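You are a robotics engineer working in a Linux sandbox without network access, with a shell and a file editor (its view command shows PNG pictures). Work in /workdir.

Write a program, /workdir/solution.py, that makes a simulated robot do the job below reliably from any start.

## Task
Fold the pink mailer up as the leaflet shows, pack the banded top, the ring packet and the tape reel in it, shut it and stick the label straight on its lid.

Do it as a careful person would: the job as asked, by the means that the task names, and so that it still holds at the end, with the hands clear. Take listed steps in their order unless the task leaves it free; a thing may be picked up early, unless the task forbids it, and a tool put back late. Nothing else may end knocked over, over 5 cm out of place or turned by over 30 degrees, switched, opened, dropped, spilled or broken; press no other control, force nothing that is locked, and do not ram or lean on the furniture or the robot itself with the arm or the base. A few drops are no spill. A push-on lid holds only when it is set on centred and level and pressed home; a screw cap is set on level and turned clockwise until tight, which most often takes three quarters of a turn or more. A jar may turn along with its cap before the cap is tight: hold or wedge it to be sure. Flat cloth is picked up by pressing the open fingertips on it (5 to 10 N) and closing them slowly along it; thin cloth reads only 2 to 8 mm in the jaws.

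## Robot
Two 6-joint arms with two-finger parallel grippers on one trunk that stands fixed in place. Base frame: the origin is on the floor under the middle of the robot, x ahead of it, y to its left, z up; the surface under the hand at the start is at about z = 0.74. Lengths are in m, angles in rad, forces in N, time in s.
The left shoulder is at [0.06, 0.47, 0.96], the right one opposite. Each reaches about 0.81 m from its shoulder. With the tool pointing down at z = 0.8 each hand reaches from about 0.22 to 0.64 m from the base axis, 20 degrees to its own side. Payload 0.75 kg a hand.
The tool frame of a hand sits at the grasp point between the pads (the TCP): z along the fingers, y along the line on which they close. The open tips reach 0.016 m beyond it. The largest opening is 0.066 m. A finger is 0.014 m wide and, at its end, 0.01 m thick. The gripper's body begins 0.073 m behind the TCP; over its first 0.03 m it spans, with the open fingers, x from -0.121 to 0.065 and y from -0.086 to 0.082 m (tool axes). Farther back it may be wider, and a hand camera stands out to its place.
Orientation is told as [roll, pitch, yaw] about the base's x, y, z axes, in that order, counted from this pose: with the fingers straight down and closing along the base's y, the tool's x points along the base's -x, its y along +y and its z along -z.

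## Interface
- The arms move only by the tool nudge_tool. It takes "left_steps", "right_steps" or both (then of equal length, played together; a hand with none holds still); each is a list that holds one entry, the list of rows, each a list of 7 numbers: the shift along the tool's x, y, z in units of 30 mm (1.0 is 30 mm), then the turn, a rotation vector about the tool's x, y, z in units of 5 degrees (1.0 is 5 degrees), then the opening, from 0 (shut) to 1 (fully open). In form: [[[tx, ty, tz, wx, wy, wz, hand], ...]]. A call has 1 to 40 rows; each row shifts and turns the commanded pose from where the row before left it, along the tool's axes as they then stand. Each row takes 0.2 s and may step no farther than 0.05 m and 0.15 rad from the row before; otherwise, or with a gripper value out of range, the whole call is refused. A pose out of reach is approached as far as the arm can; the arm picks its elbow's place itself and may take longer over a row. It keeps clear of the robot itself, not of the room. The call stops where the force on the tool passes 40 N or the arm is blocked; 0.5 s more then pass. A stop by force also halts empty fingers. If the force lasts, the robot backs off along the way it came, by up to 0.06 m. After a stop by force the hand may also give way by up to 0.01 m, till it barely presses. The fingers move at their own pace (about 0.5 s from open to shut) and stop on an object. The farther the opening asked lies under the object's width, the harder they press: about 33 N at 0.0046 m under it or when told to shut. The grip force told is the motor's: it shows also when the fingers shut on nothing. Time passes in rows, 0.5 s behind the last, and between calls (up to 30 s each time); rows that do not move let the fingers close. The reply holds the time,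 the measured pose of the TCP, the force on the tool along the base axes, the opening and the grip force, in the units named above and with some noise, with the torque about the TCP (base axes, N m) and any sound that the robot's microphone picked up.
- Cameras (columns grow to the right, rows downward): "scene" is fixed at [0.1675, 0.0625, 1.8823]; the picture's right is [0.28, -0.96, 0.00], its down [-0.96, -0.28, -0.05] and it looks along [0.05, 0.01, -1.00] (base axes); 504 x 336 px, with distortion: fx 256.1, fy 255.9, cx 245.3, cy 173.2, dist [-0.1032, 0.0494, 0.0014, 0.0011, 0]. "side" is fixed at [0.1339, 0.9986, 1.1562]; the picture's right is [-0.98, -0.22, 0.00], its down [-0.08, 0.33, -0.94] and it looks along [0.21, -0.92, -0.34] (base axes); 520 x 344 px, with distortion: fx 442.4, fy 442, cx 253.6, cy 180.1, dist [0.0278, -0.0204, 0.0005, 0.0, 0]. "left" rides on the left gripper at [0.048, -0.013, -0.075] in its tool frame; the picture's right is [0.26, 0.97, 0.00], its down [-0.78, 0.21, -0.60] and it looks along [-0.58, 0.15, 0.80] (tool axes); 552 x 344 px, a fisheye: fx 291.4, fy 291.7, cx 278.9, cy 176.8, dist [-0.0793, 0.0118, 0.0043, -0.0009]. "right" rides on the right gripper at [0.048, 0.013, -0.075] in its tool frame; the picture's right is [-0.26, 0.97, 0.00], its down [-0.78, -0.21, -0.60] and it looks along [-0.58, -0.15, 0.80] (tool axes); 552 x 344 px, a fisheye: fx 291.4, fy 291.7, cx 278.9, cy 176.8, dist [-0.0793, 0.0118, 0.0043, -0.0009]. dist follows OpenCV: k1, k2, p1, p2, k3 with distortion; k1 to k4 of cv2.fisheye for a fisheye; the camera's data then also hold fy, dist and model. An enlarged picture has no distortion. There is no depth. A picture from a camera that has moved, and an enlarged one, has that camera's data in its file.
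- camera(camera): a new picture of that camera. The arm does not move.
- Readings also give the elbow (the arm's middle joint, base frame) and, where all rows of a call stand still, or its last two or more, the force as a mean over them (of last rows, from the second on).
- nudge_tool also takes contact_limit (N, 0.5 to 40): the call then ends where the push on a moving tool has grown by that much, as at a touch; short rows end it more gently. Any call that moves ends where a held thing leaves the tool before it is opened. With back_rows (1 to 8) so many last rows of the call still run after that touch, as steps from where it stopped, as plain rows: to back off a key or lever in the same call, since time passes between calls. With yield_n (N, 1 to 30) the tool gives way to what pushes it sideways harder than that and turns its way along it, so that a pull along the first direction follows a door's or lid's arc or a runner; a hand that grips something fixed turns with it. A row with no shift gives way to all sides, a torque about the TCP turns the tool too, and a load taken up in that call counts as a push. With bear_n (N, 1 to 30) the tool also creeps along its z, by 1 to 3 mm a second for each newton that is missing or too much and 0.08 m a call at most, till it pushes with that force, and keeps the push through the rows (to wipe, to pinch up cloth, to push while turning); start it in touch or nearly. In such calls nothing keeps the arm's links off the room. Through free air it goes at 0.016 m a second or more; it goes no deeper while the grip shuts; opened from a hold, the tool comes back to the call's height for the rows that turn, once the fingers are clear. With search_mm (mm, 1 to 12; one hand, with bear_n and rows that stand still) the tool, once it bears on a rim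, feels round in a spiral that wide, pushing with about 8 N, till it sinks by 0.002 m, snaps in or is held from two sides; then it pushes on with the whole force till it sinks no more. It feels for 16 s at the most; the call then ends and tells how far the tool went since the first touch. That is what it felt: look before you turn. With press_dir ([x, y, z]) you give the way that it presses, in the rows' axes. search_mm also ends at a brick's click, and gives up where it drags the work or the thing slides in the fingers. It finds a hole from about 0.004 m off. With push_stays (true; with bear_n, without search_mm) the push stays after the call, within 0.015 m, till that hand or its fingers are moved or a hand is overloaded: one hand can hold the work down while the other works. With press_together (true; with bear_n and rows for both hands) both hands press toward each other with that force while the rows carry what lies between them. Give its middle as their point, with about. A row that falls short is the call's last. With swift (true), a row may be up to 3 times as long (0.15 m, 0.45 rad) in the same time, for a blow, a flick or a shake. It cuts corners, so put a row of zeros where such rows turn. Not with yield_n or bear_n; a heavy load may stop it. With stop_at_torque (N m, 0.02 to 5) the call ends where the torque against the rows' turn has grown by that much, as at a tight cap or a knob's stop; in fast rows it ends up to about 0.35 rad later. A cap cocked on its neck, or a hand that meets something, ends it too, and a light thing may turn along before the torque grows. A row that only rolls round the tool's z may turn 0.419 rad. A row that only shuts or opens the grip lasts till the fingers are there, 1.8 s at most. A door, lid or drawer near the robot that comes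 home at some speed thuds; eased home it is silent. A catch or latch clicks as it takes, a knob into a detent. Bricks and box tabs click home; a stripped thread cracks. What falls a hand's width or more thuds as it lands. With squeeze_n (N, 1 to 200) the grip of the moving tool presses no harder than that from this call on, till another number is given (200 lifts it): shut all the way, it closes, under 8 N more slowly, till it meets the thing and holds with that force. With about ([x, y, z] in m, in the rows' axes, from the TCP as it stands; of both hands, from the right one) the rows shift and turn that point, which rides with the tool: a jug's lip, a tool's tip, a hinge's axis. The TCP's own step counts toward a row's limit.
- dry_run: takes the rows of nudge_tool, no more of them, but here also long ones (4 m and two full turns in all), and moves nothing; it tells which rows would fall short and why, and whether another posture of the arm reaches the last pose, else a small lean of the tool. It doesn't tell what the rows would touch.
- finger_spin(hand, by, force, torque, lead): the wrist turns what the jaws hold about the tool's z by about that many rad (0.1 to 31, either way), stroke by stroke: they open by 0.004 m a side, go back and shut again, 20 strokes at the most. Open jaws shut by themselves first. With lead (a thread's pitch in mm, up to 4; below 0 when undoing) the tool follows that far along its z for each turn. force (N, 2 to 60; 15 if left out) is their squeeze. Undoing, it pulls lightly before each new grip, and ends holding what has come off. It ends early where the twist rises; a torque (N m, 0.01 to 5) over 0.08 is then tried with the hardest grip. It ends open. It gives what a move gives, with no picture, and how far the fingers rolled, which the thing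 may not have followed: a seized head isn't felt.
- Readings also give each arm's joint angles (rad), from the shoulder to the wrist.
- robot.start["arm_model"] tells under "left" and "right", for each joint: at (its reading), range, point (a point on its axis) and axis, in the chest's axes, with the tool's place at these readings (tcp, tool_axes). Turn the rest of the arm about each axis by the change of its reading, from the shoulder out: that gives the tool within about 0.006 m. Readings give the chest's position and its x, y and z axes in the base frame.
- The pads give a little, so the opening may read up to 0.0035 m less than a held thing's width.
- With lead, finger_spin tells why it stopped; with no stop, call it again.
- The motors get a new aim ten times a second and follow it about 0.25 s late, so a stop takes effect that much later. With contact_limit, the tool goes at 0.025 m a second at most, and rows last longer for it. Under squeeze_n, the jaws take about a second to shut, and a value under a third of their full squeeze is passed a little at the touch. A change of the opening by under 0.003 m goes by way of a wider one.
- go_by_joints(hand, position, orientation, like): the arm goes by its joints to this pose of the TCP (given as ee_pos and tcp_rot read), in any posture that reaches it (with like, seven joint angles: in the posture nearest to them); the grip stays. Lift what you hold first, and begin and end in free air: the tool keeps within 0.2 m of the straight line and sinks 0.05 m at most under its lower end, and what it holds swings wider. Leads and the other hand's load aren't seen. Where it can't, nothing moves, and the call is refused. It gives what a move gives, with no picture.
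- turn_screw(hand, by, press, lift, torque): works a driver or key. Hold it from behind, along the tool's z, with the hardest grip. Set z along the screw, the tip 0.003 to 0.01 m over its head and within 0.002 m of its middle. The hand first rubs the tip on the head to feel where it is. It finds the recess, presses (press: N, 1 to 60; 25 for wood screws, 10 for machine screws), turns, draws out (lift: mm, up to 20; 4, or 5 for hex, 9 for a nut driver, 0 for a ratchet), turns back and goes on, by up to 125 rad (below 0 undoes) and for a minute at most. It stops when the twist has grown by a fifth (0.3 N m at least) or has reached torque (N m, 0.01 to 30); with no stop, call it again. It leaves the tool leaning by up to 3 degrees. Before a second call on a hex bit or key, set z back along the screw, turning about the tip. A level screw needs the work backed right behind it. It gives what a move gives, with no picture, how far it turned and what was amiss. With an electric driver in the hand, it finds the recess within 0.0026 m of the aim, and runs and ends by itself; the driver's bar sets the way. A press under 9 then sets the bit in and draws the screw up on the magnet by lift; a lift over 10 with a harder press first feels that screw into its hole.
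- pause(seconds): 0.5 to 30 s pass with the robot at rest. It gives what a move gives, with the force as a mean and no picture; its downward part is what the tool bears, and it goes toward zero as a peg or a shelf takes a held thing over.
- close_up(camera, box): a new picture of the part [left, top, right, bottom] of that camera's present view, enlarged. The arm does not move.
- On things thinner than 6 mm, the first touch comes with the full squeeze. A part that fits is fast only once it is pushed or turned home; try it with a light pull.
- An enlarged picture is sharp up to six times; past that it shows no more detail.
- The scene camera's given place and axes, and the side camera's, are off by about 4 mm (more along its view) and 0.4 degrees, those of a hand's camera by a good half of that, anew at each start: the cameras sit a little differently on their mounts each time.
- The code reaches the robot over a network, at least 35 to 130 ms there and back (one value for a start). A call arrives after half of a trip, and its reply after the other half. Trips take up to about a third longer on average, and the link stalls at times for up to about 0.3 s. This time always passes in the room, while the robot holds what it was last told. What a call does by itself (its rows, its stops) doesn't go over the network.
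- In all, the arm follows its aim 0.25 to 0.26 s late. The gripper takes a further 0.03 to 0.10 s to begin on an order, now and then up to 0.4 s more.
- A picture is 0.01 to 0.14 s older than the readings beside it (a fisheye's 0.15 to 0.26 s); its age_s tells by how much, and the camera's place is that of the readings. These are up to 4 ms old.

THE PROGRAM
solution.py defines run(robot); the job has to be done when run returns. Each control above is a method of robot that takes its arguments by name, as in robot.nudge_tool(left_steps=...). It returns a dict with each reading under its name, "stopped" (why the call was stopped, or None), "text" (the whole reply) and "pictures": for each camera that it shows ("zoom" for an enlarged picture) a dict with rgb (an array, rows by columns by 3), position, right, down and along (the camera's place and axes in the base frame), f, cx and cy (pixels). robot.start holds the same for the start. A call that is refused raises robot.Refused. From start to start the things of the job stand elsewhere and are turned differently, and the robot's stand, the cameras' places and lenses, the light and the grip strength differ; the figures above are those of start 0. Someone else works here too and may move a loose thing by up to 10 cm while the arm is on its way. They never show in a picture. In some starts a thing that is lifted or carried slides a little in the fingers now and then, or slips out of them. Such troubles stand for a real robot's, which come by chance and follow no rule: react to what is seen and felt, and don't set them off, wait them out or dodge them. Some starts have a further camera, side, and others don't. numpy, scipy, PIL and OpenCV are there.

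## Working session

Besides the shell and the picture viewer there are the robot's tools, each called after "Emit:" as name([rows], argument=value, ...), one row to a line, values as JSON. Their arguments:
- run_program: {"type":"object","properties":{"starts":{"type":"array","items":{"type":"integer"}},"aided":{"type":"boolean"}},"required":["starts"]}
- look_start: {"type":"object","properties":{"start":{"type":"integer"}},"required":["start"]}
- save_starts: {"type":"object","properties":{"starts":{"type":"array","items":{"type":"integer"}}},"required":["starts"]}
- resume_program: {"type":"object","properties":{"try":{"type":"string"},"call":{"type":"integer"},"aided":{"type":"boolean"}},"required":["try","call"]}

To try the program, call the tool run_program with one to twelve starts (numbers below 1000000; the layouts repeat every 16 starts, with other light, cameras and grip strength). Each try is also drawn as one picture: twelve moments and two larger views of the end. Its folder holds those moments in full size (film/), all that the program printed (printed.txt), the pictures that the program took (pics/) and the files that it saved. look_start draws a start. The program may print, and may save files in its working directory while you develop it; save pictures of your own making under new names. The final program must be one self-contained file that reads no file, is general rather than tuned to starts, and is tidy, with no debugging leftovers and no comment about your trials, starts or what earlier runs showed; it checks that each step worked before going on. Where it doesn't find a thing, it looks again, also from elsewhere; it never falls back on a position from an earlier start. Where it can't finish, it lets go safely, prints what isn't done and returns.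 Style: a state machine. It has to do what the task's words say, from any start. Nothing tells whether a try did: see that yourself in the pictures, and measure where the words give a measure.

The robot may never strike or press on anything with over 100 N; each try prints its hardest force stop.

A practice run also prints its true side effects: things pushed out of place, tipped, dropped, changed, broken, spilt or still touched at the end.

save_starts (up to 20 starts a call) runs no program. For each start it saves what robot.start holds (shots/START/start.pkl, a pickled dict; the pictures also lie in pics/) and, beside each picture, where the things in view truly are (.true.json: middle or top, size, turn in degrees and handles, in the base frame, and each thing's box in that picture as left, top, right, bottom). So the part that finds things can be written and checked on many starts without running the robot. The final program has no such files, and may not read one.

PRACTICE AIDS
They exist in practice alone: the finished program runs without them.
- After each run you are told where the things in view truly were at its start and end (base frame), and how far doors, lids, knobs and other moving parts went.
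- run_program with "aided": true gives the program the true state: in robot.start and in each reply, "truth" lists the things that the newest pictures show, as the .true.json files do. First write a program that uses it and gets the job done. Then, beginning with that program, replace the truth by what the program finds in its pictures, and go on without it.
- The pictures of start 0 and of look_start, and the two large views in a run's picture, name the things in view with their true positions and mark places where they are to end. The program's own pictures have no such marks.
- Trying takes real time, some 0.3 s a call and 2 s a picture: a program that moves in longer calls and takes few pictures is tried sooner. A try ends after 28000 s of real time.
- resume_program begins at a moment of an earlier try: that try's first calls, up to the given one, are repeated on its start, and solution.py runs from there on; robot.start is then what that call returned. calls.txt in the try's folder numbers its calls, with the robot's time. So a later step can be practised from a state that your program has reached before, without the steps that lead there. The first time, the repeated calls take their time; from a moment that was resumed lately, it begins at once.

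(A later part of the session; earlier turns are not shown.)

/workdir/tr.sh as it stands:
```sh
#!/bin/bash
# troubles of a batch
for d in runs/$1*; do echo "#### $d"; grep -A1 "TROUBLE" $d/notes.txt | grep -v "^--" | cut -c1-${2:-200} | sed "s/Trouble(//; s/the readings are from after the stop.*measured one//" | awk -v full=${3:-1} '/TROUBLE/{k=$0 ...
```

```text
truly, at the start (base frame, m): pink mailer middle [0.382, -0.034, 0.741], turned -126.0 degrees; banded top middle [0.478, 0.328, 0.757], turned -102.0 degrees; pink mailer inside top [0.386, -0.036, 0.743], turned -126.0 degrees; ring packet middle [0.412, 0.368, 0.757], turned -114.0 degrees; tape reel middle [0.332, 0.345, 0.757], turned -106.0 degrees; label middle [0.324, -0.375, 0.815], turned -90.0 degrees; pink mailer right outer wall middle [0.312, -0.131, 0.741], turned to -0.0 degrees (shut 90.0, open 0.0); pink mailer right front ear middle [0.255, -0.066, 0.741], turned to -0.0 degrees (shut 90.0, open 0.0); pink mailer front wall middle [0.313, 0.016, 0.741], turned to -0.0 degrees (shut 90.0, open 0.0); pink mailer right wall top middle [0.288, -0.163, 0.741], turned to 0.0 degrees (shut 90.0, open 0.0); pink mailer right back ear middle [0.39, -0.165, 0.741], turned to 0.0 degrees (shut 90.0, open 0.0); small green board middle [0.411, 0.348, 0.744], turned -106.0 degrees; pink mailer back wall middle [0.452, -0.084, 0.741], turned to -0.0 degrees (shut 90.0, open 0.0); pink mailer right inner wall middle [0.265, -0.194, 0.741], turned to 0.0 degrees (shut 90.0, open 0.0); pink mailer left front ear middle [0.374, 0.098, 0.741], turned to -0.0 degrees (shut 90.0, open 0.0); pink mailer left outer wall middle [0.453, 0.063, 0.741], turned to -0.0 degrees (shut 90.0, open 0.0)
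truly, at the end (base frame, m): pink mailer middle [0.354, 0.035, 0.741], turned -116.0 degrees; ring packet middle [0.355, 0.033, 0.768], turned 152.0 degrees; tape reel middle [0.352, 0.036, 0.784], turned -157.0 degrees; label middle [0.324, -0.375, 0.815], turned -90.0 degrees; label feeder middle [0.365, -0.375, 0.777], turned -90.0 degrees; small green board middle [0.411, 0.348, 0.744], turned -106.0 degrees; pink mailer left lid wing middle [0.383, 0.099, 0.833], turned to 92.6 degrees (shut 90.0, open 0.0); pink mailer left wall top middle [0.389, 0.107, 0.814], turned to 94.1 degrees (shut 90.0, open 0.0); pink mailer tuck flap middle [0.315, 0.053, 0.877], turned to 68.9 degrees (shut 90.0, open 0.0); pink mailer left front ear middle [0.361, 0.12, 0.778], turned to 89.4 degrees (shut 90.0, open 0.0); pink mailer left outer wall middle [0.39, 0.11, 0.778], turned to 89.6 degrees (shut 90.0, open 0.0); pink mailer left inner wall middle [0.387, 0.103, 0.778], turned to 85.3 degrees (shut 90.0, open 0.0); skirt on a hanger middle [0.548, -0.775, 1.092], turned -178.0 degrees; pink mailer lid middle [0.37, 0.027, 0.851], turned to 38.5 degrees (shut 90.0, open 0.0); pink mailer front wall middle [0.307, 0.057, 0.777], turned to 84.5 degrees (shut 90.0, open 0.0); pink mailer right lid wing middle [0.321, -0.029, 0.833], turned to 91.0 degrees (shut 90.0, open 0.0)
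truly, parts that move: pink mailer right outer wall turns from 90 (shut) to 0 (open) degrees: -0 at the start, -0.3 to 90.3 on the way, 89.6 at the end; pink mailer right front ear turns from 90 (shut) to 0 (open) degrees: -0 at the start, -9.2 to 157.7 on the way, 89.4 at the end; pink mailer front wall turns from 90 (shut) to 0 (open) degrees: -0 at the start, -0 to 141.1 on the way, 84.5 at the end; pink mailer right wall top turns from 90 (shut) to 0 (open) degrees: 0 at the start, -0.9 to 94.9 on the way, 94.4 at the end; pink mailer right back ear turns from 90 (shut) to 0 (open) degrees: 0 at the start, -16.1 to 152.2 on the way, 89.4 at the end; pink mailer back wall turns from 90 (shut) to 0 (open) degrees: -0 at the start, -0.7 to 91.1 on the way, 91 at the end; pink mailer right inner wall turns from 90 (shut) to 0 (open) degrees: 0 at the start, -0.1 to 110.7 on the way, 85.1 at the end; pink mailer left front ear turns from 90 (shut) to 0 (open) degrees: -0 at the start, -9.2 to 158 on the way, 89.4 at the end
Stopped: the tuck flap is not behind the front wall. Not done: shut the lid; stick the label on.

start 103: the program ran to its end; ended at 1096 s after 546 calls; force stops 0; side effects: none; picture: runs/111_start103/film.png
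truly, at the start (base frame, m): pink mailer middle [0.33, -0.059, 0.741], turned -112.0 degrees; banded top middle [0.418, 0.318, 0.757], turned -94.0 degrees; pink mailer inside top [0.333, -0.061, 0.743], turned -112.0 degrees; ring packet middle [0.347, 0.349, 0.757], turned -106.0 degrees; tape reel middle [0.271, 0.314, 0.757], turned -98.0 degrees; label middle [0.275, -0.375, 0.815], turned -90.0 degrees; pink mailer back wall middle [0.409, -0.091, 0.741], turned to -0.0 degrees (shut 90.0, open 0.0); pink mailer front wall middle [0.25, -0.028, 0.741], turned to -0.0 degrees (shut 90.0, open 0.0); pink mailer left outer wall middle [0.374, 0.052, 0.741], turned to -0.0 degrees (shut 90.0, open 0.0); pink mailer left back ear middle [0.445, 0.004, 0.741], turned to 0.0 degrees (shut 90.0, open 0.0); pink mailer left front ear middle [0.289, 0.066, 0.741], turned to -0.0 degrees (shut 90.0, open 0.0); pink mailer right back ear middle [0.37, -0.184, 0.741], turned to 0.0 degrees (shut 90.0, open 0.0); pink mailer right outer wall middle [0.285, -0.171, 0.741], turned to -0.0 degrees (shut 90.0, open 0.0); pink mailer left wall top middle [0.388, 0.09, 0.741], turned to 0.0 degrees (shut 90.0, open 0.0); pink mailer lid middle [0.487, -0.122, 0.741], turned to -0.0 degrees (shut 90.0, open 0.0); pink mailer right front ear middle [0.214, -0.123, 0.741], turned to -0.0 degrees (shut 90.0, open 0.0)
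truly, at the end (base frame, m): pink mailer middle [0.388, 0.021, 0.741], turned -99.0 degrees; ring packet middle [0.393, 0.019, 0.768], turned 171.0 degrees; tape reel middle [0.391, 0.021, 0.784], turned -124.0 degrees; label middle [0.394, -0.003, 0.814], turned -99.0 degrees; label feeder middle [0.315, -0.375, 0.777], turned -90.0 degrees; small green board middle [0.349, 0.328, 0.744], turned -98.0 degrees; pink mailer left wall top middle [0.401, 0.101, 0.814], turned to 94.0 degrees (shut 90.0, open 0.0); skirt on a hanger middle [0.498, -0.775, 1.092], turned -178.0 degrees; pink mailer left front ear middle [0.37, 0.105, 0.778], turned to 89.4 degrees (shut 90.0, open 0.0); pink mailer left outer wall middle [0.401, 0.104, 0.778], turned to 89.6 degrees (shut 90.0, open 0.0); pink mailer left inner wall middle [0.4, 0.097, 0.778], turned to 85.4 degrees (shut 90.0, open 0.0); pink mailer right wall top middle [0.376, -0.058, 0.815], turned to 82.5 degrees (shut 90.0, open 0.0); pink mailer left lid wing middle [0.411, 0.09, 0.785], turned to 91.5 degrees (shut 90.0, open 0.0); pink mailer left back ear middle [0.431, 0.096, 0.778], turned to 89.4 degrees (shut 90.0, open 0.0)
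truly, parts that move: pink mailer back wall turns from 90 (shut) to 0 (open) degrees: -0 at the start, -0.7 to 92.8 on the way, 84.3 at the end; pink mailer front wall turns from 90 (shut) to 0 (open) degrees: -0 at the start, -0 to 142.2 on the way, 84.3 at the end; pink mailer left outer wall turns from 90 (shut) to 0 (open) degrees: -0 at the start, -1 to 90.4 on the way, 89.6 at the end; pink mailer left back ear turns from 90 (shut) to 0 (open) degrees: 0 at the start, -15.8 to 148.4 on the way, 89.4 at the end; pink mailer left front ear turns from 90 (shut) to 0 (open) degrees: -0 at the start, -11.7 to 159.3 on the way, 89.4 at the end; pink mailer right back ear turns from 90 (shut) to 0 (open) degrees: 0 at the start, -15.8 to 149.7 on the way, 89.4 at the end; pink mailer right outer wall turns from 90 (shut) to 0 (open) degrees: -0 at the start, -0.6 to 90.4 on the way, 89.6 at the end; pink mailer left wall top turns from 90 (shut) to 0 (open) degrees: 0 at the start, -3.5 to 94.9 on the way, 94 at the end

start 104: the program ran to its end; ended at 1135 s after 581 calls; force stops 0; side effects: none; picture: runs/111_start104/film.png
truly, at the start (base frame, m): pink mailer middle [0.299, 0.013, 0.741], turned -63.0 degrees; banded top middle [0.469, 0.357, 0.757], turned -84.0 degrees; pink mailer inside top [0.302, 0.015, 0.743], turned -63.0 degrees; ring packet middle [0.395, 0.529, 0.748], turned 124.0 degrees; tape reel middle [0.325, 0.326, 0.757], turned -88.0 degrees; label middle [0.326, -0.347, 0.815], turned -88.0 degrees; pink mailer front wall middle [0.223, -0.026, 0.741], turned to -0.0 degrees (shut 90.0, open 0.0); pink mailer back wall middle [0.375, 0.052, 0.741], turned to -0.0 degrees (shut 90.0, open 0.0); pink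 mailer left outer wall middle [0.244, 0.12, 0.741], turned to -0.0 degrees (shut 90.0, open 0.0); pink mailer right outer wall middle [0.354, -0.094, 0.741], turned to -0.0 degrees (shut 90.0, open 0.0); pink mailer left front ear middle [0.178, 0.065, 0.741], turned to -0.0 degrees (shut 90.0, open 0.0); pink mailer right front ear middle [0.27, -0.116, 0.741], turned to -0.0 degrees (shut 90.0, open 0.0); pink mailer left back ear middle [0.327, 0.142, 0.741], turned to 0.0 degrees (shut 90.0, open 0.0); pink mailer right back ear middle [0.42, -0.039, 0.741], turned to 0.0 degrees (shut 90.0, open 0.0); pink mailer left wall top middle [0.226, 0.155, 0.741], turned to 0.0 degrees (shut 90.0, open 0.0); pink mailer right wall top middle [0.372, -0.129, 0.741], turned to 0.0 degrees (shut 90.0, open 0.0)
truly, at the end (base frame, m): pink mailer middle [0.346, 0.042, 0.741], turned -115.0 degrees; tape reel middle [0.349, 0.041, 0.784], turned -157.0 degrees; label middle [0.326, -0.347, 0.815], turned -88.0 degrees; label feeder middle [0.367, -0.345, 0.777], turned -88.0 degrees; small green board middle [0.399, 0.354, 0.744], turned -88.0 degrees; pink mailer left lid wing middle [0.373, 0.108, 0.831], turned to 90.9 degrees (shut 90.0, open 0.0); pink mailer left wall top middle [0.379, 0.115, 0.814], turned to 93.8 degrees (shut 90.0, open 0.0); skirt on a hanger middle [0.548, -0.725, 1.092], turned -178.0 degrees; pink mailer tuck flap middle [0.304, 0.061, 0.873], turned to 69.9 degrees (shut 90.0, open 0.0); pink mailer left front ear middle [0.351, 0.128, 0.778], turned to 89.5 degrees (shut 90.0, open 0.0); pink mailer left outer wall middle [0.381, 0.118, 0.778], turned to 89.6 degrees (shut 90.0, open 0.0); pink mailer left inner wall middle [0.378, 0.111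, 0.778], turned to 85.6 degrees (shut 90.0, open 0.0); pink mailer lid middle [0.36, 0.035, 0.85], turned to 40.8 degrees (shut 90.0, open 0.0); pink mailer front wall middle [0.298, 0.064, 0.777], turned to 84.3 degrees (shut 90.0, open 0.0); pink mailer right lid wing middle [0.313, -0.022, 0.831], turned to 90.3 degrees (shut 90.0, open 0.0)
truly, parts that move: pink mailer front wall turns from 90 (shut) to 0 (open) degrees: -0 at the start, -0 to 141.3 on the way, 84.3 at the end; pink mailer back wall turns from 90 (shut) to 0 (open) degrees: -0 at the start, -0.7 to 91.1 on the way, 91 at the end; pink mailer left outer wall turns from 90 (shut) to 0 (open) degrees: -0 at the start, -0.6 to 90.4 on the way, 89.6 at the end; pink mailer right outer wall turns from 90 (shut) to 0 (open) degrees: -0 at the start, -1.4 to 90.1 on the way, 89.6 at the end; pink mailer left front ear turns from 90 (shut) to 0 (open) degrees: -0 at the start, -9.7 to 159.7 on the way, 89.5 at the end; pink mailer right front ear turns from 90 (shut) to 0 (open) degrees: -0 at the start, -9.7 to 157.6 on the way, 89.4 at the end; pink mailer left back ear turns from 90 (shut) to 0 (open) degrees: 0 at the start, -23.6 to 148.4 on the way, 89.4 at the end; pink mailer right back ear turns from 90 (shut) to 0 (open) degrees: 0 at the start, -23.6 to 150.7 on the way, 89.4 at the end
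Stopped: the tuck flap is not behind the front wall. Not done: shut the lid; stick the label on.

start 105: the program ran to its end; ended at 1185 s after 598 calls; force stops 0; side effects: none; picture: runs/111_start105/film.png
truly, at the start (base frame, m): pink mailer middle [0.355, 0.087, 0.741], turned -82.0 degrees; banded top middle [0.426, 0.525, 0.754], turned 14.0 degrees; pink mailer inside top [0.359, 0.087, 0.743], turned -82.0 degrees; ring packet middle [0.505, 0.423, 0.757], turned -113.0 degrees; tape reel middle [0.426, 0.398, 0.757], turned -105.0 degrees; label middle [0.375, -0.325, 0.815], turned -90.0 degrees; pink mailer right front ear middle [0.285, -0.025, 0.741], turned to -0.0 degrees (shut 90.0, open 0.0); pink mailer right outer wall middle [0.371, -0.032, 0.741], turned to -0.0 degrees (shut 90.0, open 0.0); pink mailer front wall middle [0.27, 0.075, 0.741], turned to -0.0 degrees (shut 90.0, open 0.0); pink mailer right wall top middle [0.377, -0.072, 0.741], turned to 0.0 degrees (shut 90.0, open 0.0); pink mailer left inner wall middle [0.327, 0.284, 0.741], turned to 0.0 degrees (shut 90.0, open 0.0); pink mailer right inner wall middle [0.382, -0.11, 0.741], turned to 0.0 degrees (shut 90.0, open 0.0); pink mailer left wall top middle [0.333, 0.245, 0.741], turned to 0.0 degrees (shut 90.0, open 0.0); pink mailer right back ear middle [0.452, -0.002, 0.741], turned to 0.0 degrees (shut 90.0, open 0.0); pink mailer back wall middle [0.439, 0.098, 0.741], turned to -0.0 degrees (shut 90.0, open 0.0); pink mailer left front ear middle [0.257, 0.176, 0.741], turned to -0.0 degrees (shut 90.0, open 0.0)
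truly, at the end (base frame, m): pink mailer middle [0.328, 0.048, 0.741], turned -101.0 degrees; ring packet middle [0.33, 0.047, 0.768], turned 168.0 degrees; tape reel middle [0.329, 0.048, 0.784], turned -165.0 degrees; label middle [0.375, -0.325, 0.815], turned -90.0 degrees; label feeder middle [0.415, -0.325, 0.777], turned -90.0 degrees; small green board middle [0.505, 0.402, 0.744], turned -105.0 degrees; pink mailer left lid wing middle [0.34, 0.119, 0.834], turned to 90.8 degrees (shut 90.0, open 0.0); pink mailer left wall top middle [0.343, 0.127, 0.814], turned to 91.9 degrees (shut 90.0, open 0.0); pink mailer left front ear middle [0.313, 0.133, 0.779], turned to 89.6 degrees (shut 90.0, open 0.0); pink mailer left outer wall middle [0.344, 0.13, 0.778], turned to 89.6 degrees (shut 90.0, open 0.0); pink mailer tuck flap middle [0.285, 0.057, 0.878], turned to 68.5 degrees (shut 90.0, open 0.0); pink mailer lid middle [0.345, 0.045, 0.851], turned to 37.8 degrees (shut 90.0, open 0.0); skirt on a hanger middle [0.598, -0.725, 1.092], turned -178.0 degrees; pink mailer front wall middle [0.275, 0.059, 0.777], turned to 83.4 degrees (shut 90.0, open 0.0)
truly, parts that move: pink mailer right front ear turns from 90 (shut) to 0 (open) degrees: -0 at the start, -7.4 to 156.2 on the way, 89.4 at the end; pink mailer right outer wall turns from 90 (shut) to 0 (open) degrees: -0 at the start, -0.6 to 90.3 on the way, 89.6 at the end; pink mailer front wall turns from 90 (shut) to 0 (open) degrees: -0 at the start, -0 to 140.2 on the way, 83.4 at the end; pink mailer right wall top turns from 90 (shut) to 0 (open) degrees: 0 at the start, -2 to 92.9 on the way, 91.3 at the end; pink mailer left inner wall turns from 90 (shut) to 0 (open) degrees: 0 at the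 start, 0 to 110.2 on the way, 87.6 at the end; pink mailer right inner wall turns from 90 (shut) to 0 (open) degrees: 0 at the start, -0.1 to 110.6 on the way, 88.1 at the end; pink mailer left wall top turns from 90 (shut) to 0 (open) degrees: 0 at the start, -3.5 to 92.4 on the way, 91.9 at the end; pink mailer right back ear turns from 90 (shut) to 0 (open) degrees: 0 at the start, -14.8 to 156.4 on the way, 89.4 at the end
Stopped: the tuck flap is not behind the front wall. Not done: shut the lid; stick the label on.

start 106: the program ran to its end; ended at 1191 s after 618 calls; force stops 0; side effects: none; picture: runs/111_start106/film.png
truly, at the start (base frame, m): pink mailer middle [0.326, 0.057, 0.741], turned -69.0 degrees; banded top middle [0.422, 0.396, 0.757], turned -81.0 degrees; pink mailer inside top [0.33, 0.059, 0.743], turned -69.0 degrees; ring packet middle [0.268, 0.511, 0.748], turned -83.0 degrees; tape reel middle [0.279, 0.359, 0.757], turned -85.0 degrees; label middle [0.275, -0.325, 0.815], turned -90.0 degrees; pink mailer front wall middle [0.247, 0.027, 0.741], turned to -0.0 degrees (shut 90.0, open 0.0); pink mailer right front ear middle [0.284, -0.068, 0.741], turned to -0.0 degrees (shut 90.0, open 0.0); pink mailer right outer wall middle [0.369, -0.055, 0.741], turned to -0.0 degrees (shut 90.0, open 0.0); pink mailer left front ear middle [0.211, 0.122, 0.741], turned to -0.0 degrees (shut 90.0, open 0.0); pink mailer back wall middle [0.406, 0.088, 0.741], turned to -0.0 degrees (shut 90.0, open 0.0); pink mailer right wall top middle [0.384, -0.092, 0.741], turned to 0.0 degrees (shut 90.0, open 0.0); pink mailer right back ear middle [0.441, -0.007, 0.741], turned to 0.0 degrees (shut 90.0, open 0.0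); pink mailer left outer wall middle [0.283, 0.169, 0.741], turned to -0.0 degrees (shut 90.0, open 0.0); pink mailer right inner wall middle [0.398, -0.128, 0.741], turned to 0.0 degrees (shut 90.0, open 0.0); small green board middle [0.352, 0.39, 0.744], turned -85.0 degrees
truly, at the end (base frame, m): pink mailer middle [0.365, 0.041, 0.741], turned -111.0 degrees; tape reel middle [0.368, 0.039, 0.784], turned -136.0 degrees; label middle [0.367, 0.015, 0.819], turned -110.0 degrees; label feeder middle [0.315, -0.325, 0.777], turned -90.0 degrees; small green board middle [0.352, 0.39, 0.744], turned -85.0 degrees; skirt on a hanger middle [0.498, -0.725, 1.092], turned -178.0 degrees; pink mailer left wall top middle [0.393, 0.116, 0.814], turned to 93.8 degrees (shut 90.0, open 0.0); pink mailer left front ear middle [0.364, 0.127, 0.778], turned to 89.4 degrees (shut 90.0, open 0.0); pink mailer left outer wall middle [0.394, 0.119, 0.778], turned to 89.6 degrees (shut 90.0, open 0.0); pink mailer left lid wing middle [0.399, 0.105, 0.79], turned to 90.2 degrees (shut 90.0, open 0.0); pink mailer left inner wall middle [0.392, 0.112, 0.778], turned to 85.6 degrees (shut 90.0, open 0.0); pink mailer left back ear middle [0.422, 0.105, 0.778], turned to 89.4 degrees (shut 90.0, open 0.0); blouse on a hanger middle [0.494, -0.802, 1.118], turned 178.0 degrees; pink mailer tuck flap middle [0.325, 0.056, 0.787], turned to 85.4 degrees (shut 90.0, open 0.0); pink mailer right wall top middle [0.337, -0.035, 0.814], turned to 91.2 degrees (shut 90.0, open 0.0); pink mailer front wall middle [0.316, 0.059, 0.777], turned to 84.3 degrees (shut 90.0, open 0.0)
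truly, parts that move: pink mailer front wall turns from 90 (shut) to 0 (open) degrees: -0 at the start, -0 to 140.5 on the way, 84.3 at the end; pink mailer right front ear turns from 90 (shut) to 0 (open) degrees: -0 at the start, -8.1 to 160.2 on the way, 89.4 at the end; pink mailer right outer wall turns from 90 (shut) to 0 (open) degrees: -0 at the start, -0.7 to 90.1 on the way, 89.6 at the end; pink mailer left front ear turns from 90 (shut) to 0 (open) degrees: -0 at the start, -8.1 to 159.6 on the way, 89.4 at the end; pink mailer back wall turns from 90 (shut) to 0 (open) degrees: -0 at the start, -0.6 to 92.8 on the way, 84.1 at the end; pink mailer right wall top turns from 90 (shut) to 0 (open) degrees: 0 at the start, -1.6 to 93.7 on the way, 91.2 at the end; pink mailer right back ear turns from 90 (shut) to 0 (open) degrees: 0 at the start, -14.3 to 146.7 on the way, 89.4 at the end; pink mailer left outer wall turns from 90 (shut) to 0 (open) degrees: -0 at the start, -1.1 to 90.5 on the way, 89.6 at the end

start 107: the program ran to its end; ended at 1228 s after 622 calls; force stops 0; side effects: none; picture: runs/111_start107/film.png
truly, at the start (base frame, m): pink mailer middle [0.348, -0.078, 0.741], turned -119.0 degrees; banded top middle [0.537, 0.413, 0.754], turned -3.0 degrees; pink mailer inside top [0.352, -0.08, 0.743], turned -119.0 degrees; ring packet middle [0.422, 0.336, 0.757], turned -95.0 degrees; tape reel middle [0.354, 0.288, 0.757], turned -87.0 degrees; label middle [0.325, -0.364, 0.815], turned -91.0 degrees; pink mailer front wall middle [0.274, -0.037, 0.741], turned to -0.0 degrees (shut 90.0, open 0.0); pink mailer right front ear middle [0.225, -0.126, 0.741], turned to -0.0 degrees (shut 90.0, open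 0.0); pink mailer right outer wall middle [0.29, -0.183, 0.741], turned to -0.0 degrees (shut 90.0, open 0.0); pink mailer left front ear middle [0.324, 0.052, 0.741], turned to -0.0 degrees (shut 90.0, open 0.0); pink mailer right wall top middle [0.271, -0.218, 0.741], turned to 0.0 degrees (shut 90.0, open 0.0); pink mailer back wall middle [0.423, -0.119, 0.741], turned to -0.0 degrees (shut 90.0, open 0.0); pink mailer right back ear middle [0.372, -0.207, 0.741], turned to 0.0 degrees (shut 90.0, open 0.0); pink mailer left outer wall middle [0.406, 0.027, 0.741], turned to -0.0 degrees (shut 90.0, open 0.0); pink mailer right inner wall middle [0.252, -0.252, 0.741], turned to 0.0 degrees (shut 90.0, open 0.0); pink mailer left back ear middle [0.471, -0.03, 0.741], turned to 0.0 degrees (shut 90.0, open 0.0)
truly, at the end (base frame, m): pink mailer middle [0.35, 0.03, 0.741], turned -94.0 degrees; tape reel middle [0.355, 0.027, 0.784], turned -106.0 degrees; label middle [0.354, 0.009, 0.814], turned -93.0 degrees; label feeder middle [0.365, -0.365, 0.777], turned -91.0 degrees; small green board middle [0.428, 0.316, 0.744], turned -87.0 degrees; pink mailer left wall top middle [0.355, 0.11, 0.814], turned to 93.2 degrees (shut 90.0, open 0.0); pink mailer left front ear middle [0.324, 0.112, 0.779], turned to 89.4 degrees (shut 90.0, open 0.0); pink mailer left outer wall middle [0.356, 0.113, 0.778], turned to 89.6 degrees (shut 90.0, open 0.0); pink mailer left inner wall middle [0.355, 0.106, 0.779], turned to 86.3 degrees (shut 90.0, open 0.0); pink mailer left lid wing middle [0.36, 0.1, 0.786], turned to 94.0 degrees (shut 90.0, open 0.0); skirt on a hanger middle [0.548, -0.775, 1.092], turned -178.0 degrees; pink mailer right wall top middle [0.344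, -0.05, 0.814], turned to 92.4 degrees (shut 90.0, open 0.0)
truly, parts that move: pink mailer front wall turns from 90 (shut) to 0 (open) degrees: -0 at the start, -0 to 138.8 on the way, 84 at the end; pink mailer right front ear turns from 90 (shut) to 0 (open) degrees: -0 at the start, -5.4 to 158.3 on the way, 89.4 at the end; pink mailer right outer wall turns from 90 (shut) to 0 (open) degrees: -0 at the start, -1.7 to 90.3 on the way, 89.6 at the end; pink mailer left front ear turns from 90 (shut) to 0 (open) degrees: -0 at the start, -5.4 to 160 on the way, 89.4 at the end; pink mailer right wall top turns from 90 (shut) to 0 (open) degrees: 0 at the start, -1.3 to 92.9 on the way, 92.4 at the end; pink mailer back wall turns from 90 (shut) to 0 (open) degrees: -0 at the start, -0.6 to 92.8 on the way, 89.1 at the end; pink mailer right back ear turns from 90 (shut) to 0 (open) degrees: 0 at the start, -14.6 to 143.8 on the way, 89.4 at the end; pink mailer left outer wall turns from 90 (shut) to 0 (open) degrees: -0 at the start, -0.3 to 90.3 on the way, 89.6 at the end
```

```bash
cd /workdir; ls runs | tail -20; ./tr.sh 111 200; grep variant runs/111*/notes.txt
```

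```text
109_start89
109_start90
109_start91
109_start92
109_start93
109_start94
109_start95
110_start84
111_start100
111_start101
111_start102
111_start103
111_start104
111_start105
111_start106
111_start107
111_start96
111_start97
111_start98
111_start99
#### runs/111_start100
  [450] TROUBLE 'the tuck flap is not behind the front wall') press_home:247
      L(-184,0,240) e(1,1,1) F(-2,-6,-2) w66 | LBE89 LFE89 LI85 LW92 LO90 LT94 Lid33 Tk66 | box(-1,2,1) y-0.0 t0
[518] again;   [510] MOVED banded top [0.373, 0.029, 0.751] 509 [0.359, 0.029, 0.751] 81.0 0
  [510] MOVED ring packet [0.37, 0.027, 0.768] 509 [0.355, 0.028, 0.768] 169.0 0
  [510] MOVED tape reel [0.374, 0.026, 0.784] 509 [0.359, 0.027, 0.784] 112.0 0
END undone: [] t1182 LBE89 LFE89 LI87 LW92 LO90 LT92 RT90 | box(0,-2,1) y-0.7 t0
    label-lid (21,2,2) yaw 1.0 tilt 3 [0.812, 0.816]
#### runs/111_start101
  [375] TROUBLE 'the right wing of the lid is not folded') fold_wing:225
      L(-183,1,239) e(1,2,1) F(0,-2,1) w66 | B89 LBE89 LFE89 LI85 LW-4 LO90 LT94 Tk54 | box(-6,-6,1) y1.6 t0
END undone: [] t1060 LBE89 LFE89 LI86 LW92 LO90 LT94 Lid96 | box(-6,-8,1) y0.7 t0
    label-lid (22,-1,2) yaw 0.0 tilt 3 [0.812, 0.816]
#### runs/111_start102
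  [324] TROUBLE 'the tape reel has been moved') pick:549<lay_in:577<pack:195
      L(-321,-35,39) e(0,0,-1) F(1,1,4) w63 | B85 F91 LBE89 LFE90 LI85 LO90 LT94 | box(4,-1,1) y-1.0 t0
  [458] TROUBLE 'the tuck flap is not behind the front wall') press_home:247
      L(-184,-2,240) e(1,1,1) F(-3,-5,-1) w66 | LBE89 LFE89 LI85 LW93 LO90 LT94 Lid31 Tk65 | box(5,-1,1) y-0.9 t0
[496] again; [535] again; [573] again;   [393] REFUSED go_by_joints it found no way there; nothing moved
  [488] MOVED banded top [0.382, 0.024, 0.751] 487 [0.362, 0.025, 0.751] -103.0 0
  [488] MOVED ring packet [0.379, 0.022, 0.768] 487 [0.359, 0.023, 0.768] 166.0 0
  [488] MOVED tape reel [0.378, 0.025, 0.784] 487 [0.357, 0.026, 0.784] -143.0 0
  [565] MOVED banded top [0.38, 0.024, 0.751] 564 [0.359, 0.031, 0.751] -115.0 0
  [565] MOVED ring packet [0.377, 0.022, 0.768] 564 [0.356, 0.03, 0.768] 154.0 0
  [565] MOVED tape reel [0.375, 0.025, 0.784] 564 [0.353, 0.033, 0.784] -155.0 0
END undone: ['shut the lid', 'stick the label on'] t1110 LBE89 LFE89 LI85 LW93 LO90 LT94 Tk69 | box(4,-1,1) y-1.0 t0
    label-lid (381,135,-36) yaw 26.0 tilt 0 [0.814, 0.816]
#### runs/111_start103
  [305] TROUBLE 'the ring packet has been moved') pick:549<lay_in:577<pack:195
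      L(-319,-27,41) e(0,1,1) F(0,1,3) w55 | B85 F91 LBE89 LFE90 LI85 LO90 LT95 | box(-4,-1,1) y1.0 t0
  [413] TROUBLE 'the left wing of the lid is not folded') fold_wing:225
      R(184,0,240) e(0,0,0) F(3,-5,-1) w66 | B91 F91 RBE89 RFE90 RI96 RW89 RO90 RT83 Tk54 | box(-4,-1,1) y0.3 t0
  [404] MOVED banded top [0.373, 0.027, 0.752] 403 [0.393, 0.021, 0.753] 79.0 1
  [404] MOVED ring packet [0.373, 0.023, 0.768] 403 [0.393, 0.017, 0.77] 167.0 1
  [404] MOVED tape reel [0.371, 0.025, 0.784] 403 [0.391, 0.019, 0.786] -127.0 1
END undone: [] t1095 LBE89 LFE89 LI85 LW92 LO90 LT94 RT82 | box(-5,-1,1) y0.6 t0
    label-lid (23,1,2) yaw 0.0 tilt 3 [0.811, 0.816]
#### runs/111_start104
  [453] TROUBLE 'the tuck flap is not behind the front wall') press_home:247
      L(-184,1,240) e(0,1,1) F(-2,-5,-2) w66 | LBE89 LFE90 LI86 LW91 LO90 LT94 Lid30 Tk65 | box(-4,0,1) y-0.5 t0
[490] again; [534] again; [573] again;   [482] MOVED banded top [0.37, 0.037, 0.751] 481 [0.352, 0.036, 0.751] -97.0 0
  [482] MOVED ring packet [0.367, 0.032, 0.768] 481 [0.349, 0.032, 0.768] -8.0 0
  [482] MOVED tape reel [0.367, 0.034, 0.784] 481 [0.35, 0.034, 0.784] -141.0 0
END undone: ['shut the lid', 'stick the label on'] t1134 LBE89 LFE90 LI86 LW91 LO90 LT94 Tk70 | box(-2,-4,1) y0.2 t0
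    label-lid (361,131,-35) yaw 27.0 tilt 0 [0.814, 0.816]
#### runs/111_start105
  [395] TROUBLE 'the left wing of the lid is not folded') fold_wing:225
      R(182,-1,241) e(-1,2,0) F(1,-1,2) w66 | F91 RBE90 RFE90 RI96 RW93 RO90 RT83 Tk54 | box(1,-8,1) y0.5 t0
  [472] TROUBLE 'the tuck flap is not behind the front wall') press_home:247
      L(-182,-5,243) e(1,0,0) F(0,1,2) w66 | B91 F91 LBE89 LFE90 LI87 LW91 LO90 LT92 Lid32 Tk63 | box(0,0,1) y0.2 t0
[512] again; [551] again; [590] again;   [387] MOVED banded top [0.357, 0.027, 0.751] 386 [0.34, 0.036, 0.752] -79.0 0
  [387] MOVED ring packet [0.357, 0.024, 0.768] 386 [0.341, 0.034, 0.768] -170.0 0
  [387] MOVED tape reel [0.356, 0.026, 0.784] 386 [0.339, 0.036, 0.784] -143.0 0
  [502] MOVED banded top [0.353, 0.041, 0.751] 501 [0.335, 0.039, 0.751] -90.0 0
  [502] MOVED ring packet [0.353, 0.038, 0.768] 501 [0.335, 0.036, 0.768] 179.0 0
  [502] MOVED tape reel [0.352, 0.04, 0.784] 501 [0.334, 0.038, 0.784] -154.0 0
  [582] MOVED banded top [0.349, 0.044, 0.751] 581 [0.33, 0.044, 0.751] -101.0 0
  [582] MOVED ring packet [0.349, 0.041, 0.768] 581 [0.329, 0.041, 0.768] 169.0 0
  [582] MOVED tape reel [0.348, 0.043, 0.784] 581 [0.329, 0.043, 0.784] -164.0 0
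END undone: ['shut the lid', 'stick the label on'] t1184 LBE89 LFE90 LI88 LW91 LO90 LT92 Lid38 Tk68 | box(3,-7,1) y0.2 t0
    label-lid (357,100,-36) yaw 11.0 tilt 0 [0.814, 0.816]
#### runs/111_start106
  [439] TROUBLE 'the tuck flap is not behind the front wall') press_home:247
      L(-183,-1,241) e(1,1,1) F(-2,-4,-1) w66 | B91 F86 LBE89 LFE90 LI85 LW90 LO90 LT94 Lid33 Tk65 | box(-1,3,1) y0.2 t0
[478] again; [519] again;   [470] MOVED banded top [0.382, 0.034, 0.751] 469 [0.363, 0.036, 0.751] -102.0 0
  [470] MOVED ring packet [0.386, 0.029, 0.768] 469 [0.366, 0.031, 0.768] 168.0 0
  [470] MOVED tape reel [0.381, 0.031, 0.784] 469 [0.361, 0.033, 0.784] -129.0 0
END undone: [] t1188 LBE89 LFE89 LI86 LW90 LO90 LT94 | box(-4,2,1) y-0.2 t0
    label-lid (23,1,2) yaw 1.0 tilt 3 [0.816, 0.821]
#### runs/111_start107
  [416] TROUBLE 'the left wing of the lid is not folded') fold_wing:225
      R(183,-3,241) e(-1,1,1) F(2,-6,-2) w66 | B91 F90 RBE89 RFE90 RI97 RW92 RO90 RT82 Tk54 | box(0,-3,1) y0.2 t0
[444] again;   [526] TROUBLE 'the tuck flap is not behind the front wall') press_home:247
      L(-182,-2,244) e(0,-1,-2) F(1,2,3) w66 | LBE89 LFE89 LI86 LW94 LO90 LT93 Lid34 Tk65 | box(0,-4,1) y0.7 t0
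  [406] MOVED banded top [0.359, 0.018, 0.751] 405 [0.348, 0.026, 0.752] -87.0 0
  [406] MOVED ring packet [0.361, 0.021, 0.768] 405 [0.349, 0.03, 0.768] -177.0 0
  [406] MOVED tape reel [0.359, 0.021, 0.784] 405 [0.347, 0.029, 0.784] -99.0 0
END undone: [] t1227 LBE89 LFE89 LI86 LW94 LO90 LT93 RT92 | box(0,-2,1) y-0.2 t0
    label-lid (21,3,2) yaw 1.0 tilt 3 [0.812, 0.816]
#### runs/111_start96
  [444] TROUBLE 'the tuck flap is not behind the front wall') press_home:247
      L(-184,2,241) e(0,2,1) F(-1,-6,-2) w66 | B91 F88 LBE89 LFE89 LI93 LW90 LO90 LT86 Lid30 Tk65 | box(-3,9,1) y0.8 t0
[483] again;   [321] REFUSED go_by_joints it found no way there; nothing moved
  [324] REFUSED go_by_joints it found no way there; nothing moved
END undone: [] t1122 LBE89 LFE89 LI94 LW90 LO90 LT86 | box(-3,6,1) y0.3 t0
    label-lid (22,1,1) yaw 1.0 tilt 0 [0.816, 0.817]
#### runs/111_start97
  [481] TROUBLE 'the tuck flap is not behind the front wall') press_home:247
      L(-183,-2,241) e(1,1,0) F(-2,-6,-2) w66 | B91 F90 LBE89 LFE90 LI94 LW90 LO90 LT86 Lid32 Tk63 | box(5,-1,1) y-0.8 t0
[520] again; [560] again; [597] again;   [512] MOVED banded top [0.373, 0.025, 0.751] 511 [0.354, 0.025, 0.751] 81.0 0
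  [512] MOVED ring packet [0.371, 0.028, 0.768] 511 [0.352, 0.028, 0.768] 170.0 0
  [512] MOVED tape reel [0.371, 0.028, 0.784] 511 [0.352, 0.028, 0.784] 170.0 0
END undone: ['shut the lid', 'stick the label on'] t1169 LBE89 LFE90 LI94 LW90 LO90 LT86 Tk69 | box(6,0,1) y-1.2 t0
    label-lid (335,77,-35) yaw 16.0 tilt 0 [0.814, 0.816]
#### runs/111_start98
  [461] TROUBLE 'the tuck flap is not behind the front wall') press_home:247
      L(-183,1,240) e(1,1,1) F(-3,-6,-1) w66 | LBE89 LFE90 LI86 LW93 LO90 LT93 Lid29 Tk64 | box(4,2,1) y0.3 t0
[500] again; END undone: [] t1169 LBE89 LFE90 LI86 LW93 LO90 LT93 RT84 | box(4,0,1) y-0.0 t0
    label-lid (21,4,2) yaw 1.0 tilt 3 [0.812, 0.816]
#### runs/111_start99
  [463] TROUBLE 'the tuck flap is not behind the front wall') press_home:247
      L(-183,-6,239) e(1,1,1) F(-2,-4,-1) w66 | F88 LBE89 LFE89 LI85 LW94 LO90 LT94 Lid33 Tk65 | box(4,-2,1) y-1.1 t0
  [362] REFUSED go_by_joints it found no way there; nothing moved
END undone: [] t1146 LBE89 LFE89 LI85 LW93 LO90 LT94 RT92 | box(4,-9,1) y-0.5 t0
    label-lid (20,2,2) yaw 1.0 tilt 4 [0.816, 0.822]
runs/111_start100/notes.txt:  variant tuck_in
runs/111_start100/notes.txt:  variant O
runs/111_start100/notes.txt:  variant tuck_in
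runs/111_start101/notes.txt:  variant tuck_in
runs/111_start102/notes.txt:  variant tuck_in
runs/111_start102/notes.txt:  variant O
runs/111_start102/notes.txt:  variant tuck_in
runs/111_start102/notes.txt:  variant O
runs/111_start103/notes.txt:  variant tuck_in
runs/111_start104/notes.txt:  variant tuck_in
runs/111_start104/notes.txt:  variant O
runs/111_start104/notes.txt:  variant tuck_in
runs/111_start104/notes.txt:  variant O
runs/111_start105/notes.txt:  variant tuck_in
runs/111_start105/notes.txt:  variant O
runs/111_start105/notes.txt:  variant tuck_in
runs/111_start105/notes.txt:  variant O
runs/111_start106/notes.txt:  variant tuck_in
runs/111_start106/notes.txt:  variant O
runs/111_start106/notes.txt:  variant tuck_in
runs/111_start106/notes.txt:  variant O
runs/111_start107/notes.txt:  variant tuck_in
runs/111_start107/notes.txt:  variant O
runs/111_start96/notes.txt:  variant tuck_in
runs/111_start96/notes.txt:  variant O
runs/111_start96/notes.txt:  variant tuck_in
runs/111_start97/notes.txt:  variant tuck_in
runs/111_start97/notes.txt:  variant O
runs/111_start97/notes.txt:  variant tuck_in
runs/111_start97/notes.txt:  variant O
runs/111_start98/notes.txt:  variant tuck_in
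runs/111_start98/notes.txt:  variant O
runs/111_start98/notes.txt:  variant tuck_in
runs/111_start99/notes.txt:  variant tuck_in
runs/111_start99/notes.txt:  variant O
```

```bash
cd /workdir; cat ex5.py; cat old_astride.txt; cat tk.sh; wc -l src/*.py
```

```text
from dev import *
import textwrap
ns=dict(J.__dict__); exec(textwrap.dedent(open('/workdir/old_astride.txt').read()),ns)
Work.astride=ns['astride']
S=Work.tuck_in
def O(self,hand):
    stop=other(hand); backing=self.back_up(stop)
    lid,tuck=90-self.lid_gap(),self.folds["tuck"]
    self.on_tuck=lambda l,t:dict(self.astride(l,t),force=0*EZ)
    first=self.on_tuck(lid,tuck); self.fly(hand,first["p"]+[30,0,50],first["R"])
    try: self.steer(hand,backing,[(lid,tuck),(lid+4,72),(lid+5,86),(min(lid+4,43),99),(39,109),(39,116),(40,117),(44,117),(48,117),(52,116),(56,115)])
    finally: del self.on_tuck
    self.go(hand,self.astride(57,115,wedge=True),dict(rows=2))
    self.go(hand,*[self.astride(a,lean=lean) for a,lean in((63,12),(72,-5))],dict(rows=3))
    R=self.astride(72,lean=-5)['R']
    self.go(hand,dict(force=0*EZ),dict(p=self.tip(hand)-70*R[:,2]),dict(p=vec(120,-36,190),speed=0.12),free=True)
    self.go(stop,dict(p=backing+[10,7,0]),dict(p=backing+[100,10,70]),free=True)
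    self.folds.update(lid=70,tuck=100)
def tuck_in(self,hand):
    self.attempts=getattr(self,'attempts',0)+1
    use=O if self.attempts%2==0 and self.lid_gap()<65 else S
    note('  variant',use.__name__); use(self,hand)
Work.tuck_in=tuck_in
    def astride(self, lid, tuck=None, lean=30, wedge=False):
        """The hand over the ridge between lid and tuck flap, with its front fingertip on the flap. As a wedge it has its
        rear one on the lid too; with no angle for the flap, only that."""
        R = pad_tool(-90, lean, 25, 90)
        frames = panel_frames({"back": 90, "lid": lid, "tuck": tuck or 0})
        front = -R[:, 1] * np.sign(R[1, 1])

        # Each condition is a linear equation in the hand's place and its opening.
        def touch(panel, finger):
            axes, shift = frames[panel]
            ends = [finger * y * front + x * R[:, 0] for x in (-7, 7) for y in (0, 10)]
            return [*axes[:, 2], finger * 33 * front @ axes[:, 2]], axes[:, 2] @ shift - max(ends @ axes[:, 2])

        def along(panel, finger, v):
            axes, shift = frames[panel]
            return [*axes[:, 1], finger * 33 * front @ axes[:, 1]], v + axes[:, 1] @ shift

        wide = (0, 0, 0, 1), 1
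        if tuck is None:
            conditions, force = [touch("lid", -1), along("lid", -1, 178), wide], -8 * EZ
        else:
            conditions = [touch("tuck", 1), along("tuck", 1, 263), touch("lid", -1) if wedge else wide]
            force = frames["tuck"][0] @ vec(0, lid / 40, np.interp(tuck, [60, 115], [0, 5]))
        *p, grip = np.linalg.solve(*zip(((1, 0, 0, 0), -45), *conditions))
        return dict(p=vec(*p), R=R, grip=grip, force=force, speed=0.04)

    def tuck_in(self, hand):
        """Steer the tuck flap in behind the front wall with one fingertip, which draws the lid along, while the other hand
        backs the box. Then press the lid down with the other fingertip."""
        stop, R = other(hand), tool(25, 60)
        behind = against(R, {"back": 88}, ["back"], (55, 79))
        self.fly(stop, behind + [100, 10, 70], R)
        self.go(stop, dict(p=behind + [50, 12, 15], R=R, grip=0), dict(p=behind + [0, 8, 0]), free=True)
        self.body.settle(stop)
        self.go(stop, dict(p=behind, speed=0.02))
        lid, tuck = self.folds["lid"] + self.folds["back"] - 90, self.folds["tuck"]
        first = dict(self.astride(lid, tuck), force=0 * EZ)
        first["p"][1] += 73 * cosd(self.folds["back"])
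        self.fly(hand, first["p"] + [30, 0, 45], first["R"])
        self.go(hand, dict(first, p=first["p"] + 12 * EZ), free=True)
        self.body.settle(hand)
        rolled = vec(np.clip(lid + 16, 16, 36), 106)
        self.go(hand, first, *[self.astride(*angles) for angles in np.linspace((lid, tuck), rolled, 5)[1:]])
        self.go(hand, *[self.astride(*angles) for angles in ((rolled[0] + 8, 115), (42, 118))])
        self.go(hand, *[self.astride(*angles) for angles in ((49, 118), (56, 116))])
        self.go(hand, self.astride(57, 115, wedge=True), dict(rows=2))
        self.go(hand, *[self.astride(a, lean=lean) for a, lean in ((63, 12), (72, -5), (82, -20), (94, -20))], dict(rows=10))
        self.go(hand, dict(force=0 * EZ), dict(p=self.tip(hand) + [20, 0, 60]), dict(p=vec(120, -36, 170), speed=0.12), free=True)
        self.go(stop, dict(p=behind + [10, 7, 0]), dict(p=behind + [100, 10, 70]), free=True)
        self.folds.update(lid=95, tuck=82)

    def press_lid(self, hand):
        """Press the lid home near its front edge."""
        def at(lid):
            return dict(p=against(R, {"back": 83, "lid": lid}, ["lid"], (0, 198)), R=R, grip=0, speed=0.04)

        R, lid = tool(-30, 15), min(self.folds["lid"], 90)
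        self.fly(hand, at(lid)["p"] + [20, 0, 70], R)
        self.go(hand, dict(at(lid), p=at(lid)["p"] + 12 * EZ), free=True)
        self.body.settle(hand)
        self.go(hand, *[at(a) for a in np.linspace(lid, 97, 5)], dict(force=-6 * EZ), dict(rows=15))
        self.go(hand, dict(force=0 * EZ), dict(p=at(97)["p"] + [20, 0, 70], speed=0.06), free=True)
        self.folds.update(lid=97, tuck=82)

#!/bin/bash
for d in "$@"; do echo "## $d"; grep -E "look_aside<shut|tuck_in" $d/trace.txt | grep -v " >" | awk '/look_aside<shut/{n++} n<=N' N=${N:-1} | grep -E "look_aside|L\(" | sed -E 's/(LBE|LFE|RBE|RFE|LI|LO|LT|RI|RO|RT)[0-9]+ //g; s/tuck_in<shut//; s/ top\(.*//; s/ t[0-9]+ / /; s/ w0 / /; s/look_aside<shut: L.*w66//' | cut -c1-170 | awk 'NR>1 && /Lid[0-9] / && /,2[0-9][0-9]\)/{next} {print}'; done
   486 src/a_base.py
   153 src/a_goods.py
   357 src/b_move.py
   770 src/c_work.py
   277 src/d_job.py
  2043 total
```

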